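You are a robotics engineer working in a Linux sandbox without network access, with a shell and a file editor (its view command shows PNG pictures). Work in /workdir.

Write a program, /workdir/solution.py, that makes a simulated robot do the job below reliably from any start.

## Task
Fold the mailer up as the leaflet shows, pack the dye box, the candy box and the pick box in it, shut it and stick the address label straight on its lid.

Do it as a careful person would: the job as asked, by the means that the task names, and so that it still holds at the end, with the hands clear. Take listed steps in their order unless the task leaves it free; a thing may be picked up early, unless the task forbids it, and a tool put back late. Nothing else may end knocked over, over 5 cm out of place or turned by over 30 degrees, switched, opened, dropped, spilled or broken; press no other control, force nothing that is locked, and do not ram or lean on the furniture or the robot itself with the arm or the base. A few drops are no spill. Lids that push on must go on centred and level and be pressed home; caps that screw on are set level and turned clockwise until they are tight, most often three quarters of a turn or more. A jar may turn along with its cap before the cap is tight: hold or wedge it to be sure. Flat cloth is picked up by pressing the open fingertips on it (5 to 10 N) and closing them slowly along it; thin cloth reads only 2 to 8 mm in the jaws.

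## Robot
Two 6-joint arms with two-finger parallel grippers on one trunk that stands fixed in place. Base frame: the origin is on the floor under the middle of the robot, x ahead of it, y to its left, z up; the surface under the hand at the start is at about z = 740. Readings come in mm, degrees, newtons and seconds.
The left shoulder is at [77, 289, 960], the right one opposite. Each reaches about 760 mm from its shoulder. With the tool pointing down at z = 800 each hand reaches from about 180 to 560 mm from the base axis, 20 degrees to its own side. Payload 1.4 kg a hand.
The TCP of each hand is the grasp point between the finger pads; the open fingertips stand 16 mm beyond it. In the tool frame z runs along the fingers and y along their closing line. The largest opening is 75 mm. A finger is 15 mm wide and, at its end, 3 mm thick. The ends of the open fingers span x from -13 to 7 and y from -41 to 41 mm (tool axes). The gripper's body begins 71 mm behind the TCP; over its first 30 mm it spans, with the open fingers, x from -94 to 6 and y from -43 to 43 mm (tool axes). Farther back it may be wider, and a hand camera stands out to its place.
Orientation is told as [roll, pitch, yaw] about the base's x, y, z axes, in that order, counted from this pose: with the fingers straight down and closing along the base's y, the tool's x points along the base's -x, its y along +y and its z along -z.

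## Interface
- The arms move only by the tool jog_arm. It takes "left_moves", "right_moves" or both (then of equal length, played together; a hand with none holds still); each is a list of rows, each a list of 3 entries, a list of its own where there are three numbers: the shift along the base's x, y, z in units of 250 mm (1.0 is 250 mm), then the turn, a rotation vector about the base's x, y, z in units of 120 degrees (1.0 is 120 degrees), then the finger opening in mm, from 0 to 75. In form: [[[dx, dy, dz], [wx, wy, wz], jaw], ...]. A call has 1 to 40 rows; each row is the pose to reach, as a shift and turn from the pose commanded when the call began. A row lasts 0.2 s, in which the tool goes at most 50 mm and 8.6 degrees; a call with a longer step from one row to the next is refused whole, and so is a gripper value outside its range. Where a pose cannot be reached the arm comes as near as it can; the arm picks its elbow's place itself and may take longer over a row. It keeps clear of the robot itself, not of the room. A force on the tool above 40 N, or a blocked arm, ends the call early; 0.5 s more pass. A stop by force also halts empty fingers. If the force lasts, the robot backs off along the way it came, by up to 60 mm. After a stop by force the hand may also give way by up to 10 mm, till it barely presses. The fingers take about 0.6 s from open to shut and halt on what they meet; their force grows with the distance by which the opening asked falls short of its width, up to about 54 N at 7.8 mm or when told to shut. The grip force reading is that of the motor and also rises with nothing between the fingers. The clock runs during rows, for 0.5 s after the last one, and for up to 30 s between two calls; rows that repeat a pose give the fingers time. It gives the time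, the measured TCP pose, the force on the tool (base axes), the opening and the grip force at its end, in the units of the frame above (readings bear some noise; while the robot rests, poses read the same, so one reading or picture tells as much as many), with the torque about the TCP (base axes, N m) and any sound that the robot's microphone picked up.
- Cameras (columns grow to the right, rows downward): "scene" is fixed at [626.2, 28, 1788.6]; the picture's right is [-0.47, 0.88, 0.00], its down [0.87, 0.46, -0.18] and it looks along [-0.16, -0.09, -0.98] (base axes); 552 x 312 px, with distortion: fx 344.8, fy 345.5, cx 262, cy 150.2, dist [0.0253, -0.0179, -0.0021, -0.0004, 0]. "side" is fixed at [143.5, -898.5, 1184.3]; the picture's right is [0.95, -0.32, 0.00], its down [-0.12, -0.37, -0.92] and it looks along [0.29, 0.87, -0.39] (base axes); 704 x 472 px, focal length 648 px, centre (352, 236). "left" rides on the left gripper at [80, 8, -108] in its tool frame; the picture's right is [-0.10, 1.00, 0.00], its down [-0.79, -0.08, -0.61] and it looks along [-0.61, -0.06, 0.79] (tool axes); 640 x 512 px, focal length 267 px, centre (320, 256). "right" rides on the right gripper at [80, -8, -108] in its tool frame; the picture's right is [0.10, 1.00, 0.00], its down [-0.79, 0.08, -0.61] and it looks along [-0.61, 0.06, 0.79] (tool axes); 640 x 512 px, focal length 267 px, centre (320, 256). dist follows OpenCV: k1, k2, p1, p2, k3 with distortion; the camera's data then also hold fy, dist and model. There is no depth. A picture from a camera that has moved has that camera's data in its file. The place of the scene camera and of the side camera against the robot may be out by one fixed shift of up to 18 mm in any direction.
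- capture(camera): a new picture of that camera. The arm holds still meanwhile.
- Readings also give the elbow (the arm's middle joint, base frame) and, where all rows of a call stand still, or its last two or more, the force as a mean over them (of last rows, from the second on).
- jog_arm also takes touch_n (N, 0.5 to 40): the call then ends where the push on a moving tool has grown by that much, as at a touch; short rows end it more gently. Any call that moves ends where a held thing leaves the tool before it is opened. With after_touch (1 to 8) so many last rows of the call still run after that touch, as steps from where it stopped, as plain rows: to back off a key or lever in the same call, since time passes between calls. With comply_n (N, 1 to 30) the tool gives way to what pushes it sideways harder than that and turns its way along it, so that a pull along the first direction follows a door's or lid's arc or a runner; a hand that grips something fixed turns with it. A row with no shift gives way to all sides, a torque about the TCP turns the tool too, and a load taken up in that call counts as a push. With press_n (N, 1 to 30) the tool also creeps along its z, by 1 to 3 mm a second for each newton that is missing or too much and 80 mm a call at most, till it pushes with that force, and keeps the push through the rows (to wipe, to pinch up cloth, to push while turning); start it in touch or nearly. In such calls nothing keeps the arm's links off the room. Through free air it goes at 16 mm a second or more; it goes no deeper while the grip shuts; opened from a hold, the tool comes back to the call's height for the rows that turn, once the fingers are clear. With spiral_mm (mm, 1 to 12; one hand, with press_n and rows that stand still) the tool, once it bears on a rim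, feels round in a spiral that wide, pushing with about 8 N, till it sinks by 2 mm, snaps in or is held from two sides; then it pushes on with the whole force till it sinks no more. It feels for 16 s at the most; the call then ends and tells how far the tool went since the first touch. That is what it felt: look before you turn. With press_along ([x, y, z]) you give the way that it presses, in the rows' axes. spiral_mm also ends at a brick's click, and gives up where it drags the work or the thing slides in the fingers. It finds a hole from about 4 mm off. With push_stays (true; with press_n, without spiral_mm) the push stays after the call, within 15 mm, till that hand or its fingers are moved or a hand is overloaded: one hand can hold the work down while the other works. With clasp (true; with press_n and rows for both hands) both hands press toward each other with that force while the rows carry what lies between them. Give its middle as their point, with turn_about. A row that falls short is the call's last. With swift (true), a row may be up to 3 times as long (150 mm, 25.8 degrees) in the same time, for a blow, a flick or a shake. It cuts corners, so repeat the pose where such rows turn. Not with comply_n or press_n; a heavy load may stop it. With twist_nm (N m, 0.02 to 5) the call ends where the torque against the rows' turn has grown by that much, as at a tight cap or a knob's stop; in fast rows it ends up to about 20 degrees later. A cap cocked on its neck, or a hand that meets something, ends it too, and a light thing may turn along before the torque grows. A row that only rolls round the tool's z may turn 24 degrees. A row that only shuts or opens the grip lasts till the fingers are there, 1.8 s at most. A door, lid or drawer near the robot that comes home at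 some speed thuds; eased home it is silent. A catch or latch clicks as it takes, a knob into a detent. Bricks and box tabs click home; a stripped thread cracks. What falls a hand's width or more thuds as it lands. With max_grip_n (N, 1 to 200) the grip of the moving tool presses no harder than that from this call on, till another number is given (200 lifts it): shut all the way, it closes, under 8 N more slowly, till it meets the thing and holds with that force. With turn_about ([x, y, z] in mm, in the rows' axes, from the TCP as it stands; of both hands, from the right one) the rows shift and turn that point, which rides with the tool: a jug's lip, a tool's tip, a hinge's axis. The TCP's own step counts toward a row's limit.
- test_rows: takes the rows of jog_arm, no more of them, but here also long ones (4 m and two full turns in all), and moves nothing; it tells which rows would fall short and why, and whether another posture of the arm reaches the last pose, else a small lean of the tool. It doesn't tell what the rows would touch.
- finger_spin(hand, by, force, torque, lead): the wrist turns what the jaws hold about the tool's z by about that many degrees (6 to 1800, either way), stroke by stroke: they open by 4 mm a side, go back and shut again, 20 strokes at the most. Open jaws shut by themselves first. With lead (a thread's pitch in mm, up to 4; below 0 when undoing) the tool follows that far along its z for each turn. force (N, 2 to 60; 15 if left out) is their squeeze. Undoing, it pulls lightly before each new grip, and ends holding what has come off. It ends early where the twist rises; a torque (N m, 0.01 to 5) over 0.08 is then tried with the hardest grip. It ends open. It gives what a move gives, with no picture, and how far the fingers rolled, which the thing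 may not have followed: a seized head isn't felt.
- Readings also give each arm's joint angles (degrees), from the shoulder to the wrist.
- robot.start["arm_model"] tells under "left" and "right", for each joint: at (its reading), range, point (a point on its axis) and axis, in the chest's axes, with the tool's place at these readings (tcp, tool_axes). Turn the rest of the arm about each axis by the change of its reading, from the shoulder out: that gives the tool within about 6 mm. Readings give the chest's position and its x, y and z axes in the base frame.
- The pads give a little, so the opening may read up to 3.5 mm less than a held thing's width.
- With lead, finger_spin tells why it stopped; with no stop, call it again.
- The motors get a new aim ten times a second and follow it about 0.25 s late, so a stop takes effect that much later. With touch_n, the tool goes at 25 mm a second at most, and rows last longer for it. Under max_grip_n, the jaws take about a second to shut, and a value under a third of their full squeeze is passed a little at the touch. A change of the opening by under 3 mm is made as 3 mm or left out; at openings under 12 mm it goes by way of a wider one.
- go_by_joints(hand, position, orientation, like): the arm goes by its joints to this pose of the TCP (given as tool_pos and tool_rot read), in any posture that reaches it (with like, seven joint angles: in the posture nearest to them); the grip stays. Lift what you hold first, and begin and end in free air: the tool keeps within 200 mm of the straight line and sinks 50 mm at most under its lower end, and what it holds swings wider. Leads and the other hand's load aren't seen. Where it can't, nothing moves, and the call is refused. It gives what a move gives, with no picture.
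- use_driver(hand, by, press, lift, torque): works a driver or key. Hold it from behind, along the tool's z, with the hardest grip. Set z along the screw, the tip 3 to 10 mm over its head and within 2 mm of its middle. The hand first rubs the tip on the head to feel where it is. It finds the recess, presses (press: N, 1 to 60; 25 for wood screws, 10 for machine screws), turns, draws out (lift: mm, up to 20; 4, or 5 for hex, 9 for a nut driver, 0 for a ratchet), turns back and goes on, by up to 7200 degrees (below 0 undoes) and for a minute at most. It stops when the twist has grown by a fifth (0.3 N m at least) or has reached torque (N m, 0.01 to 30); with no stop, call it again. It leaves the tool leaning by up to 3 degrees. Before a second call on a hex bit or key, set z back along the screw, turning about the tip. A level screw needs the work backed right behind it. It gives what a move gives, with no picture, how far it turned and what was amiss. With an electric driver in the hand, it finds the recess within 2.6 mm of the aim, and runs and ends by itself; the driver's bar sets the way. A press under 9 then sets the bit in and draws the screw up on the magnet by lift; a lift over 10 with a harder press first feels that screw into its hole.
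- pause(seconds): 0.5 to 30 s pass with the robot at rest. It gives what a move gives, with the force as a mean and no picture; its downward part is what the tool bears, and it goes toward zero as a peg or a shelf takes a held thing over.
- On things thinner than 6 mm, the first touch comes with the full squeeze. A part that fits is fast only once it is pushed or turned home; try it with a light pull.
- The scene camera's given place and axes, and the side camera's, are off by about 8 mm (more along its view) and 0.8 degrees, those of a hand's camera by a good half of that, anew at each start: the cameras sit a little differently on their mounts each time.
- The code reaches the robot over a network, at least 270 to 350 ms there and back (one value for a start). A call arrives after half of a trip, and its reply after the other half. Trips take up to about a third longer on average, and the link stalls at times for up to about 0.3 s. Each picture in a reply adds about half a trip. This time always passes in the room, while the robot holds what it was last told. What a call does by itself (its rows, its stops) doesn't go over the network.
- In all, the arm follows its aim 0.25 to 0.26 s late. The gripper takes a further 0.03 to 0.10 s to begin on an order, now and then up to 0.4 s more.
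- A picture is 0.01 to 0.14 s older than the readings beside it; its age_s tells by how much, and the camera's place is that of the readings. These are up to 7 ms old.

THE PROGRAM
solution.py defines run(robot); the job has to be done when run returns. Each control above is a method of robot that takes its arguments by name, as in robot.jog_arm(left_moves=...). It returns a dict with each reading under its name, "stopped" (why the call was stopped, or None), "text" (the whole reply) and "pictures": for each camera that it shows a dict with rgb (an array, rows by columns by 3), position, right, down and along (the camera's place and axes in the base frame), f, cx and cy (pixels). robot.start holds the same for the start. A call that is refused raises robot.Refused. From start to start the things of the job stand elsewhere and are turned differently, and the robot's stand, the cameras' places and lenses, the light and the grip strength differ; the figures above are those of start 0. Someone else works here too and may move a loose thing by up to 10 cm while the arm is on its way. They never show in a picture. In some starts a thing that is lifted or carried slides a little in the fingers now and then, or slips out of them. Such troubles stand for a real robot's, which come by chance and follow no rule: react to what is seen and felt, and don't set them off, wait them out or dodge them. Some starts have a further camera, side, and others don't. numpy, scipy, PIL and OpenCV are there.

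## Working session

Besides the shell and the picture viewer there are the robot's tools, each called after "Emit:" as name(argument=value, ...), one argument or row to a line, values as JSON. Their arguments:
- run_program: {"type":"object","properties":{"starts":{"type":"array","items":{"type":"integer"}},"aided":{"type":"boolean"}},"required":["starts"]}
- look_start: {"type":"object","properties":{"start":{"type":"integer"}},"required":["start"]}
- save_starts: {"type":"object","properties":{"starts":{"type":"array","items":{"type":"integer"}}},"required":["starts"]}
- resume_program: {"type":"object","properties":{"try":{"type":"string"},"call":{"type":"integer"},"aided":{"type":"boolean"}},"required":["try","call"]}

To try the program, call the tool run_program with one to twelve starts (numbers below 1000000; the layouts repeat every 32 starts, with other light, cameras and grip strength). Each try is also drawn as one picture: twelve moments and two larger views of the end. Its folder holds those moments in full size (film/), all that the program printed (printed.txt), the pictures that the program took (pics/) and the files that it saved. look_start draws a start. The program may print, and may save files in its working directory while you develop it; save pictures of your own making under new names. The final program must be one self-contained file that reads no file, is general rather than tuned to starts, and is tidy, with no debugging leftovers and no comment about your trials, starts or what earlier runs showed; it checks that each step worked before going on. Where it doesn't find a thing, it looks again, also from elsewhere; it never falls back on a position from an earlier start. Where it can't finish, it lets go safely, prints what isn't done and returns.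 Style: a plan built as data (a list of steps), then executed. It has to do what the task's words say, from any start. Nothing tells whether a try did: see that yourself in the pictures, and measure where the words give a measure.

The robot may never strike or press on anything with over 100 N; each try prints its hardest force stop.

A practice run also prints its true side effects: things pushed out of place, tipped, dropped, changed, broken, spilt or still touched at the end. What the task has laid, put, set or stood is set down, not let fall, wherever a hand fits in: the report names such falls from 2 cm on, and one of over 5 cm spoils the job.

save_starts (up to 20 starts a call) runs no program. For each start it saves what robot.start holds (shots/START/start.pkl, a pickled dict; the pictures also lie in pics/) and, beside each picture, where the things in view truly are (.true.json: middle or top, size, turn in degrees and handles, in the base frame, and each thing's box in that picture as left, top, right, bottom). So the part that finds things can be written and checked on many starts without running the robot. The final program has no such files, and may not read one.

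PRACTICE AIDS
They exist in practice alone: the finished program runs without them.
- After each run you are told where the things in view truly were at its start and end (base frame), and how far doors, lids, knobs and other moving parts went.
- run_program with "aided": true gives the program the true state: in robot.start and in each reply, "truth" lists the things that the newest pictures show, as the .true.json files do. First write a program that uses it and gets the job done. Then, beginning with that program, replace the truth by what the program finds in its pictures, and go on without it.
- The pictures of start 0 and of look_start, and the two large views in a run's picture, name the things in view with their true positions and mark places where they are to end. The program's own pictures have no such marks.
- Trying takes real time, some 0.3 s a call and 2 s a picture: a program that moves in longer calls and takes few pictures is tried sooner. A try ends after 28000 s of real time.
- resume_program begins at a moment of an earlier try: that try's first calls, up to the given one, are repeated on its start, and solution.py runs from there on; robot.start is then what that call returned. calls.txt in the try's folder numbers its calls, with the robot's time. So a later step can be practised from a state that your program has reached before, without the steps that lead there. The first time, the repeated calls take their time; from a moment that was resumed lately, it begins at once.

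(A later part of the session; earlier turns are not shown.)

```bash
cd /workdir; cat src/h_fold.py src/i_fold.py
```

```text
# ---------------------------------------------------------------- folding: poses

@dataclass
class Leaf:
    """A panel that lies flat, as a hand takes it."""
    crease: str
    hinge: tuple
    out: tuple          # from the hinge to the free edge
    length: float
    turn: np.ndarray    # the hand's, with a finger on each side of the panel
    gap: float          # how far behind the hinge the one finger stands
    squeeze: float
    press: float
    shove: float = 3.6  # the arm's push toward the hinge

    def folded(self, angle):
        return rotation(np.cross((*self.out, 0), (0, 0, 1)) * angle)

    def astride(self, angle, jaw, behind, height=2.8, press=0, grip=None, shoving=True):
        """One finger on the card behind the hinge, and the hand turned up about it by an angle."""
        out = vec(*self.out, 0)
        push = -out * self.shove * shoving * press / self.press - (0, 0, press)
        finger = -int(np.sign(out @ self.turn[:, 0]))
        return Spot(vec(*self.hinge, height) - out * behind, self.folded(angle) @ self.turn, jaw, push, finger, grip).raised()

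    def pinched(self, angle, radius, jaw=0):
        """The fingers on both faces of the panel as it stands at an angle."""
        tip = vec(*self.hinge, HALF) + self.folded(angle) @ (*self.out, 0) * radius
        return Spot(tip, self.folded(angle - 90) @ self.turn, jaw)

    def strokes(self):
        return [self.astride(angle, 75, self.gap) for angle in (0, 44)]


def back_ear(hand, sign=1, flip=0, lean=25):
    name = hand.name if sign > 0 else hand.other.name
    return Leaf(f"{name} back ear", (100 * sign, 92), (sign, 0), 53.5, rx(lean) @ rz(flip), 9, 5.5, 18)


def inner_wall(hand):
    return Leaf(f"{hand.name} inner wall", (180.1, 0), (1, 0), 67.2, rx(10), 4.5, 7, 18)


def front_wall(u=50, lean=10):
    return Leaf("front wall", (u, -59), (0, -1), 69.5, ry(lean) @ rz(90), 2, 11, 14, 9)


BACK_WALL, TIPPED_UP = (0, 28, 56, 84), 64       # the back wall comes up in three stages
ON_BASE = Spot((70, 0, 2), ry(12), 20).pressing(12)
ON_SIDE = Spot((150, 10, 2), ry(10), 20).pressing(10)
ON_FLAT_FRONT = Spot((30, -76, 2), rx(15) @ ry(22) @ rz(90)).raised().pressing(18)
ON_WALL = Spot((100, -18, 48), rx(29))
ON_FRONT = Spot((68, -59.5, 45), ry(30) @ rz(90))


def ear_push(angle, radius=40, force=0):
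    """Shut fingers against the outer face of a back ear."""
    normal = polar(angle + 90)
    u, z = vec(100, HALF + 2) + radius * polar(angle) - 3 * normal
    return Spot((u, 92, z), rx(20) @ ry(np.interp(angle, (60, 150), (25, 8))), push=(force * normal[0], 0, force * normal[1]))


def front_ear_hold(angle, jaw=0, yaw=None):
    """The fingers from above on a front ear, once the front wall stands."""
    turn = rx(4) @ rz((angle if yaw is None else yaw) - 90)
    return Spot(vec(100, -59, HALF) + rx(4) @ (*(34 * polar(angle)), 42), turn, jaw)


def back_ear_hold(wall, lean, ear=90, jaw=0):
    """The fingers on a standing back ear, with the back wall at an angle and the hand leaning back from it by another."""
    tip = vec(0, 59, HALF) + rx(wall) @ (100 + 37 * polar(ear)[0], 26, 37 * polar(ear)[1])
    return Spot(tip, rx(wall) @ ry(90 - ear) @ rx(lean), jaw).backed(-8)


def tipped_up(angle, ear=90, jaw=0):
    """The same hold, with the blank tipped up about the front wall's hinge."""
    hold, hinge = back_ear_hold(-angle / 6, 4, ear, jaw), vec(0, -59, HALF)
    return replace(hold, tip=hinge + rx(angle) @ (hold.tip - hinge), turn=rx(angle) @ hold.turn)


def at_side(u, z, lean, jaw, back, push=(0, 0, 0)):
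    """The inner fingertip at a side wall; the farther the hand leans back, the farther it reaches along the wall."""
    return Spot((u, np.interp(back, (27, 50), (-20, 30)), z), rx(back) @ ry(lean), jaw, push, -1)


def on_roll(outer, inner, radius, lean, jaw, force, back):
    """The inner finger against the inner wall, with the outer wall at one angle and the inner one folded on by another."""
    normal = polar(outer + inner - 90)
    top = vec(103.3, HALF) + 70 * polar(outer) + 6.8 * polar(outer + max(inner / 4, min(90, inner - 42)))
    u, z = top + radius * polar(outer + inner) + HALF * normal
    return at_side(u, z, lean, jaw, back, (-force * normal[0], 0, -force * normal[1]))


def on_rolled(jaw, height=31, force=0):
    """The fingers astride a rolled wall, with the palm over its top."""
    return Spot((min(99.5, 106 - jaw / 2), 28, height), rx(50), jaw).pressing(force)


WALL_PARTS = ("outer wall", "wall top", "inner wall")
ROLL_START = [at_side(u, z, lean, 0, 10) for u, z, lean in ((265, 80, 30), (270, 28, 42), (265, 10, 42), (225, 10, 42))]
ROLL_UP = [at_side(200, 13, 42, 0, 10), on_roll(24, 28, 15, 42, 0, 0, 14),
           on_roll(55, 26, 15, 42, 30, 3, 22), on_roll(86, 26, 15, 42, 60, 5, 27)]
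ROLL_IN = [at_side(87, 90, 40, 56, 27, (-6, 0, -2)), at_side(72, 83, 36, 50, 27, (-3, 0, -3)),
           on_roll(90, 95, 34, 30, 48, 5, 34), on_roll(90, 120, 38, 16, 48, 5, 44), on_roll(90, 145, 42, 4, 42, 4, 50)]


def rolled(hand):
    """The creases' angles once the side wall at this hand is home."""
    own = {"outer wall": 90, "wall top": 85, "inner wall": 95, "back ear": 90, "front ear": 90}
    return {"front wall": 90, "back wall": 90, **{f"{hand.name} {part}": angle for part, angle in own.items()}}


def done_by(hand, spots, hold=None):
    return [(hand, spot) for spot in spots] + ([(hand.other, hold)] if hold else [])


def side_work(job):
    hand = job.rig.right
    spots = back_ear(hand, lean=30).strokes() + inner_wall(hand).strokes() + [ear_push(35, 62), ear_push(158), ON_BASE]
    return done_by(hand, spots) + done_by(hand.other, spots)


def tipping_work(hand):
    return done_by(hand, [tipped_up(0), tipped_up(TIPPED_UP)], ON_FLAT_FRONT)


def front_stroke_work(hand):
    return done_by(hand, [front_wall().astride(angle, 75, 6) for angle in (0, 40)], ON_SIDE)


def front_wall_work(hand):
    return done_by(hand, [front_wall(20, 35).pinched(angle, 34) for angle in (66, 100, 148)])


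def raising_work(job):
    hands = (job.rig.left, job.rig.right, job.rig.left)
    return [(hand, back_ear_hold(wall, 37 - last)) for hand, first, last in zip(hands, BACK_WALL, BACK_WALL[1:]) for wall in (first, last)]


def ear_work(job):
    """The front ears, the back wall and the right wall are all done at one place."""
    spots = [front_ear_hold(angle) for angle in (14, 90, 158)] + [ON_SIDE]
    return done_by(job.rig.left, spots) + done_by(job.rig.right, spots) + raising_work(job) + roll_work(job.rig.right)


def roll_work(hand):
    return done_by(hand, ROLL_START + ROLL_UP + ROLL_IN[::2] + [on_rolled(10, 26)], ON_WALL if hand.side > 0 else None)


# ---------------------------------------------------------------- folding: skills

def stroke(hand, leaf, angle, top, tilt):
    """Creases a panel upward: one finger holds the card down behind the hinge, the other turns the free edge up."""
    flat, span = angle < 6, leaf.length * polar(angle)[0]
    behind = leaf.gap if flat else min(9, 75 - span)
    wide, tilt, grip = min(75, span + behind + 7), tilt if flat else 1.5, leaf.length - 15 if flat else 0
    astride = leaf.astride(-tilt, wide, behind if flat else wide - span - 7, 9)
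    hand.travel(astride.shifted(z=70))
    hand.go(astride.shifted(z=12))
    miss = np.clip(hand.miss(astride)[:2], -4, 4)

    def landed(jaw, height, grip=None, shoving=False):
        spot = leaf.astride(-tilt, jaw, behind, height, leaf.press, grip, shoving).shifted(*miss)
        return spot.centred() if flat else spot

    if not flat:
        hand.go(landed(wide, 9).pressing(0), speed=30, rest=1)
    height = 1.8 + hand.settle(landed(wide, 1.8))
    hand.go(landed(span + behind, height, grip, not flat), rest=8, max_grip_n=leaf.squeeze * (1.6 if angle > 22 else 1))
    caught = angle > 22 or hand.opening > span - 8
    if caught:
        hand.go(*[leaf.astride(turned, hand.opening, behind, height, leaf.press, grip, turned > 0 or not flat)
                  for turned in np.r_[np.linspace(-tilt, 5, 8), 12:top:7, top]], spin=25, rest=1)
    if not caught or flat or not 1 < hand.opening < 0.6 * leaf.length:
        turned, jaw = top if caught else -tilt, hand.opening
        eased = leaf.astride(turned, jaw, behind, height + 1, 0, grip)
        hand.go(eased, eased, leaf.astride(turned, min(75, jaw + 12), behind, height + 2), rest=2, max_grip_n=leaf.squeeze)
        hand.go(leaf.astride(0.6 * turned, 75, behind, 35), leaf.astride(0, 75, behind, 90), max_grip_n=200)
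        return
    hand.go(leaf.astride(0, 3, HALF, height + 1, 8, 0), rest=4, max_grip_n=200)
    hand.go(*[leaf.astride(turned, 3, HALF, height + 1 + turned / 30, 0.6 * leaf.press, 0) for turned in np.linspace(0, 25, 9)],
            spin=20, rest=3)
    hand.go(*[leaf.astride(turned, 3, HALF, height + 2, 2, 0) for turned in np.linspace(25, -10, 5)])
    hand.go(leaf.astride(-10, 24, 10, height + 5), rest=3)
    hand.go(leaf.astride(-5, 24, -5, height + 90))


def look_at_leaf(job, hand, leaf):
    """Measures a panel's crease from above and in front, however the mailer is turned."""
    target = job.mailer.to_base(hand.mirror @ vec(*leaf.hinge, 0))
    spot = OVER_FRONT.shifted(-50, 64) if leaf.crease == "front wall" else ABOVE.shifted(-100, -92)
    job.look(hand, spot, {leaf.crease: (-2, 100)}, Frame(*target[:2]))
    return job.angle(leaf.crease)


def raise_leaf(job, hand, leaf, goal, top=44):
    """Strokes a panel up till it stays at an angle."""
    for tilt in (2.2, 3.4, 1.2, 4.6, 2.8, 0.4, 5.4, 1.8, 4.0, 2.4):
        if look_at_leaf(job, hand, leaf) >= goal:
            return
        try:
            stroke(hand, leaf, job.angle(leaf.crease), top, tilt)
        except Trouble as trouble:
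            print(f"While stroking the {leaf.crease}: {trouble}")
            hand.grip(75, max_grip_n=200)
            hand.go(leaf.astride(0, 75, 0, 10), leaf.astride(0, 75, 0, 90), speed=80)
    raise Trouble(f"the {leaf.crease} does not come up")


def take_leaf(job, hand, leaf, radius, angle):
    """Pinches a panel that stands up, with the fingers at an angle near its own."""
    around = leaf.pinched(angle, radius, 40 if angle > 55 else 30)
    hand.travel(around.backed(55), rest=1)
    hand.go(around, speed=80, rest=1)
    try:
        hand.pinch(leaf.pinched(angle, radius))
    except Trouble:
        hand.leave(30)
        raise


def best_handle(job, way):
    """The hand and the back ear by which the blank gets farthest along a way, and how far that is."""
    def progress(choice):
        hand, leaf = choice
        angle = job.angle(leaf.crease)
        hold = leaf.pinched(max(angle, 50), 30)
        start = hand.leeway([hold, hold.backed(55)] + (leaf.strokes() if angle < 42 else []))
        leeways = np.array([start] + [hand.leeway([hold], place) for place in way])
        count = int(np.argmax(np.append(leeways, -1) < 4)) - 1
        return count * (1 if angle < 42 else 2) + min(leeways[:count + 1].min(initial=60), 15) / 20, count

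    choices = [(hand, back_ear(hand, sign, flip, lean)) for hand in job.rig.hands
               for sign in (1, -1) for lean in (25, -25, 12, -12, 0, 32, -32) for flip in (0, 180)]
    best = max(choices, key=progress)
    return *best, progress(best)[1]


def bring_blank(job, spots, slack=6):
    """Slides the blank, by a back ear, to a place for the work at these spots."""
    demand = mailer_demand(job, spots)
    goal = best_station(job, demand, job.mailer)
    for _ in range(8):
        if demand.cost(job.mailer) < demand.cost(goal) + slack or job.mailer.distance(goal) + 3 * abs(wrap(goal.yaw - job.mailer.yaw)) < 16:
            return
        way = route(job, goal)
        hand, leaf, count = best_handle(job, way)
        if count < 1:
            raise Trouble("no ear of the blank is within reach")
        rest(hand.other)
        if look_at_leaf(job, hand, leaf) < 42:
            raise_leaf(job, hand, leaf, 45)
            continue
        angle = job.angle(leaf.crease) + 3
        take_leaf(job, hand, leaf, 30, angle)
        carry(job, hand, leaf.pinched(angle, 30), way[:count])
        hand.leave(22, 60)
        look_at_leaf(job, hand, leaf)
        slack = max(slack, 25)
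    raise Trouble("the blank does not come to its place")


@contextmanager
def held_down(hand, spot):
    """The hand presses the card on the table meanwhile."""
    hand.travel(spot.pressing(0).shifted(z=90))
    hand.go(spot.pressing(0).shifted(z=14), rest=1)
    hand.settle(spot)
    yield
    hand.go(spot.pressing(0).shifted(z=90))
    rest(hand)


def lay_out(job):
    """Clears the boxes out of the way and brings the blank to where both hands can work on it."""
    work = side_work(job) + tipping_work(job.rig.right) + front_stroke_work(job.rig.right)
    park_boxes(job, plan_places(job, work))
    bring_blank(job, work)


def fold_back_ear(job, hand):
    leaf = back_ear(hand)
    if hand.leeway(leaf.strokes()) < 8:
        leaf = back_ear(hand, lean=31)
    rest(hand.other)
    raise_leaf(job, hand, leaf, 44)
    if job.angle(leaf.crease) > 82:
        return
    with held_down(hand.other, ON_BASE):
        for _ in range(3):
            if look_at_leaf(job, hand, leaf) > 82:
                break
            hand.travel(ear_push(35, 62).shifted(z=70))
            hand.go(ear_push(35, 62))
            hand.go(*[ear_push(angle, force=max(0, angle - 70) / 13) for angle in np.linspace(50, 158, 9)], speed=50, rest=8)
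            hand.go(*[ear_push(angle) for angle in (130, 100, 75)], ear_push(65, 70), ear_push(70, 120), speed=90)
    if look_at_leaf(job, hand, leaf) < 78:
        raise Trouble(f"the {leaf.crease} does not stay up")


def crease_inner_wall(job, hand):
    """Lifts the inner wall's edge a little, so that a finger gets under it later."""
    rest(hand.other)
    raise_leaf(job, hand, inner_wall(hand), 14)


def take_back_ear(hand, hold):
    """Pinches a standing back ear at a spot."""
    around = hold.opened(30)
    hand.travel(around.backed(80))
    hand.go(around.backed(40))
    hand.go(around, speed=80, rest=1)
    hand.pinch(hold)


def crease_front_wall(job):
    """One hand presses the front wall on the table while the other tips the rest of the blank up by a back ear."""
    hand = min(job.rig.hands, key=lambda each: mailer_demand(job, tipping_work(each)).cost(job.mailer))
    crease = f"{hand.name} back ear"
    rest(hand.other)
    job.look(hand, ABOVE.shifted(20), {crease: (65, 105)})
    ear = job.angle(crease)
    take_back_ear(hand, tipped_up(0, ear))
    with held_down(hand.other, ON_FLAT_FRONT):
        try:
            hand.go(*[tipped_up(angle, ear) for angle in np.linspace(0, TIPPED_UP, 14)], speed=60, spin=25, rest=12)
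        except Trouble as trouble:
            print(f"While tipping the blank up: {trouble}")
        hand.go(*[tipped_up(angle, ear) for angle in np.linspace(TIPPED_UP, 30, 7)], speed=80)
    hand.go(*[tipped_up(angle, ear) for angle in np.linspace(30, 0, 7)], speed=80, rest=1)
    hand.leave()
    if look_at_leaf(job, hand, front_wall()) < 10:
        raise Trouble("the front wall stays flat")


def fold_front_wall(job):
    """Strokes the front wall up, then bends it well beyond upright so that it stays standing."""
    def cost(hand):
        demand = mailer_demand(job, front_wall_work(hand))
        return demand.cost(best_station(job, demand, job.mailer)) + mailer_demand(job, front_stroke_work(hand)).cost(job.mailer)

    hand = min(job.rig.hands[::-1], key=cost)
    rest(hand.other)
    if job.angle("front wall") < 48:
        if min(each.leeway([spot]) for each, spot in front_stroke_work(hand)) < 0:
            bring_blank(job, front_stroke_work(hand))
            rest(hand.other)
        look_at_leaf(job, hand, front_wall())
        rest(hand)
        with held_down(hand.other, ON_SIDE):
            raise_leaf(job, hand, front_wall(), 48, top=40)
    leaf = front_wall(20, 35)
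    for _ in range(3):
        angle = look_at_leaf(job, hand, leaf)
        if angle > 80:
            return
        angle = max(angle, min(angle + 9, 80))
        take_leaf(job, hand, leaf, 34, angle)
        carry(job, hand, leaf.pinched(angle, 34), way_to_station(job, front_wall_work(hand)))
        hand.swing([leaf.pinched(turned, 34) for turned in np.linspace(angle, 148, 9)], 14, rest=6, push_stays=True)
        job.rig.call("pause", seconds=30)
        hand.swing([leaf.pinched(turned, 34) for turned in np.linspace(148, 85, 6)], 8)
        job.mailer.angles[leaf.crease] = 85
        hand.nudge((0, 0, 12), speed=50, rest=1)
        hand.anchor()
        carry(job, hand, leaf.pinched(85, 34), way_to_station(job, ear_work(job)))
        hand.leave()
    raise Trouble("the front wall does not stay up")


def fold_front_ear(job, hand):
    crease = f"{hand.name} front ear"
    spans = {"front wall": (70, 100), crease: (-35, 110)}
    rest(hand)
    with held_down(hand.other, ON_SIDE):
        for _ in range(4):
            job.look(hand, OVER_FRONT, spans)
            angle = job.angle(crease)
            if angle > 80:
                return
            start = max(angle, 14)
            around = front_ear_hold(angle, 56, start)
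            hand.go(around.shifted(z=80), around, rest=1)
            hand.go(front_ear_hold(start, 10), speed=20)
            hand.pinch(front_ear_hold(start))
            hand.go(*[front_ear_hold(turned) for turned in np.linspace(start, 158, 12)], rest=10)
            hand.go(*[front_ear_hold(turned) for turned in np.linspace(158, 87, 6)])
            hand.grip(24)
            hand.go(front_ear_hold(87, 24).shifted(z=80))
            job.mailer.angles[crease] = 87
    raise Trouble(f"the {crease} does not stay folded")


def raise_back_wall(job, hand, goal):
    """Takes the back wall over from the other hand and swings it up to an angle by an ear. The hand then keeps it up."""
    crease, lean = f"{hand.name} back ear", 37 - goal
    if job.keeper is not hand:
        if not job.keeper:
            rest(hand.other)
        job.look(hand, BEFORE, {"back wall": (job.angle("back wall") - 20, job.angle("back wall") + 10)})
        first, ear = job.angle("back wall"), np.clip(job.angle(crease), 84, 92)
        take_back_ear(hand, back_ear_hold(first, lean, ear))
        keeper, job.keeper = job.keeper, hand
        if keeper:
            keeper.leave(distance=70)
            rest(keeper)
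        hand.swing([back_ear_hold(wall, lean, np.interp(wall - first, (0, 20), (ear, 90))) for wall in np.linspace(first, goal, 7)],
                   8 if goal < 40 else 12, rest=5, push_stays=True)
        job.mailer.angles.update({"back wall": goal, crease: 90})


def set_back_wall_upright(job):
    """Sees that the back wall stands just short of upright, so that the side walls pass it, and swings it there if not."""
    hand, hinge = job.keeper, vec(0, 59, HALF)
    for _ in range(4):
        job.look(hand.other, BEFORE, {"back wall": (50, 100)})
        if 80 < job.angle("back wall") < 88:
            return
        hold, turns = hand.spot(), map(rx, np.linspace(0, 85 - job.angle("back wall"), 5))
        hand.swing([replace(hold, tip=hinge + turn @ (hold.tip - hinge), turn=turn @ hold.turn) for turn in turns], 12, rest=5, push_stays=True)
    if job.angle("back wall") < 76:
        raise Trouble("the back wall does not come up")


def roll(job, hand):
    """Rolls a side wall over the two ears, pushing near its top so that both creases there break."""
    def cost(shift):
        return mailer_demand(job, done_by(hand, [spot.shifted(v=shift) for spot in ROLL_START])).cost(job.mailer) + abs(shift) / 2

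    shift = min((0, -10, -20, 15, 30), key=cost)
    above, beside, low, under = (spot.shifted(v=shift) for spot in ROLL_START)
    hand.travel(above)
    hand.go(beside)
    hand.go(low, speed=60, rest=2)
    hand.go(under, *ROLL_UP, speed=60, rest=1)
    job.mailer.angles.update({f"{hand.name} {part}": angle for part, angle in zip(WALL_PARTS, (50, 35, 70))})
    hand.go(*ROLL_IN, speed=35, rest=1)


def press_home(hand):
    """The fingers squeeze a rolled wall's tabs to their slots and ease off; then the palm presses the wall down."""
    heard = hand.go(on_rolled(30, 34), on_rolled(20), speed=25, rest=1)
    for ease in (7, 11, 5, 15, 7):
        heard += hand.go(replace(on_rolled(9), grip=0), speed=25, rest=4, max_grip_n=200)
        if hand.opening < 6:
            raise Trouble("the wall has not come along")
        if hand.opening < 10:
            heard += hand.grip(0, 3, max_grip_n=ease)
            height = 29
            while heard.count("click") < 2 and hand.force < 27 and height > 12:
                heard += hand.go(replace(on_rolled(9, height, 10), grip=0), speed=15, rest=2)
                height -= min(3, (33 - hand.force) / 6)
        if heard.count("click") > (ease == 7):
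            hand.grip(20, max_grip_n=200)
            hand.go(on_rolled(20), on_rolled(20, 95), speed=80)
            return
        heard += hand.go(on_rolled(hand.opening + 5), speed=30, rest=1, max_grip_n=200)
    raise Trouble("its tabs do not click")


def roll_wall(job, hand, hold):
    """Rolls a side wall, again if need be, while the other hand keeps its hold on the mailer."""
    for attempt in range(4):
        hold()
        job.look(hand, BEFORE.shifted(70), {f"{hand.name} {part}": (0, 95) for part in WALL_PARTS if attempt})
        try:
            roll(job, hand)
            press_home(hand)
            job.mailer.angles.update(rolled(hand))
            return
        except Trouble as trouble:
            print(f"While rolling the {hand.name} wall: {trouble}")
        hand.leave(40, 85)
    raise Trouble(f"the {hand.name} wall does not click home")


def take_wall(hand, spot, back):
    """Takes hold of a standing wall from above."""
    hand.travel(spot.opened(34).backed(back))
    hand.go(spot.opened(34).backed(42), rest=1)
    hand.go(spot.opened(34), speed=80, rest=1)
    hand.pinch(spot)
    hand.go(spot.pressing(8), rest=1)


def release_wall(hand):
    hand.grip(30)
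    hand.nudge(-60 * hand.aim[1][:, 2], speed=100)
    rest(hand)


def fold_right_wall(job):
    left, right = job.rig.hands
    roll_wall(job, right, lambda: left.grip(0, rest=6, press_n=12, press_along=DOWN, push_stays=True))
    job.keeper = None


def fold_left_wall(job):
    left, right = job.rig.hands
    job.look(right, BEFORE)
    take_wall(right, ON_WALL, 85)
    if left.opening < 10:
        left.grip(20)
        left.anchor()
        left.go(left.spot().shifted(z=70), left.spot().shifted(90, -20, 90), speed=80)
    rest(left)
    carry(job, right, ON_WALL, way_to_station(job, roll_work(left)))
    roll_wall(job, left, lambda: right.go(ON_WALL.pressing(8), rest=1))
    rest(left)
    carry(job, right, ON_WALL, straight_way(job.mailer, job.folded))
    release_wall(right)


def bring_mailer(job):
    """Slides the folded mailer back to its place for packing and shutting, if it has strayed. Tells whether it had."""
    mailer, goal = job.mailer, job.folded
    now, best = (min(hand.leeway([spot], place) for hand, spot in closing_work(job)) for place in (mailer, goal))
    if mailer.distance(goal) < 30 and mailer.x > goal.x - 14 and abs(wrap(mailer.yaw - goal.yaw)) < 9 and now > min(-2, best - 9):
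        return False
    hand = max(job.rig.hands, key=lambda each: min(each.leeway([ON_WALL], place) for place in (mailer, goal)))
    rest(hand.other)
    take_wall(hand, ON_WALL, 85)
    carry(job, hand, ON_WALL, straight_way(mailer, goal))
    release_wall(hand)
    return True
```

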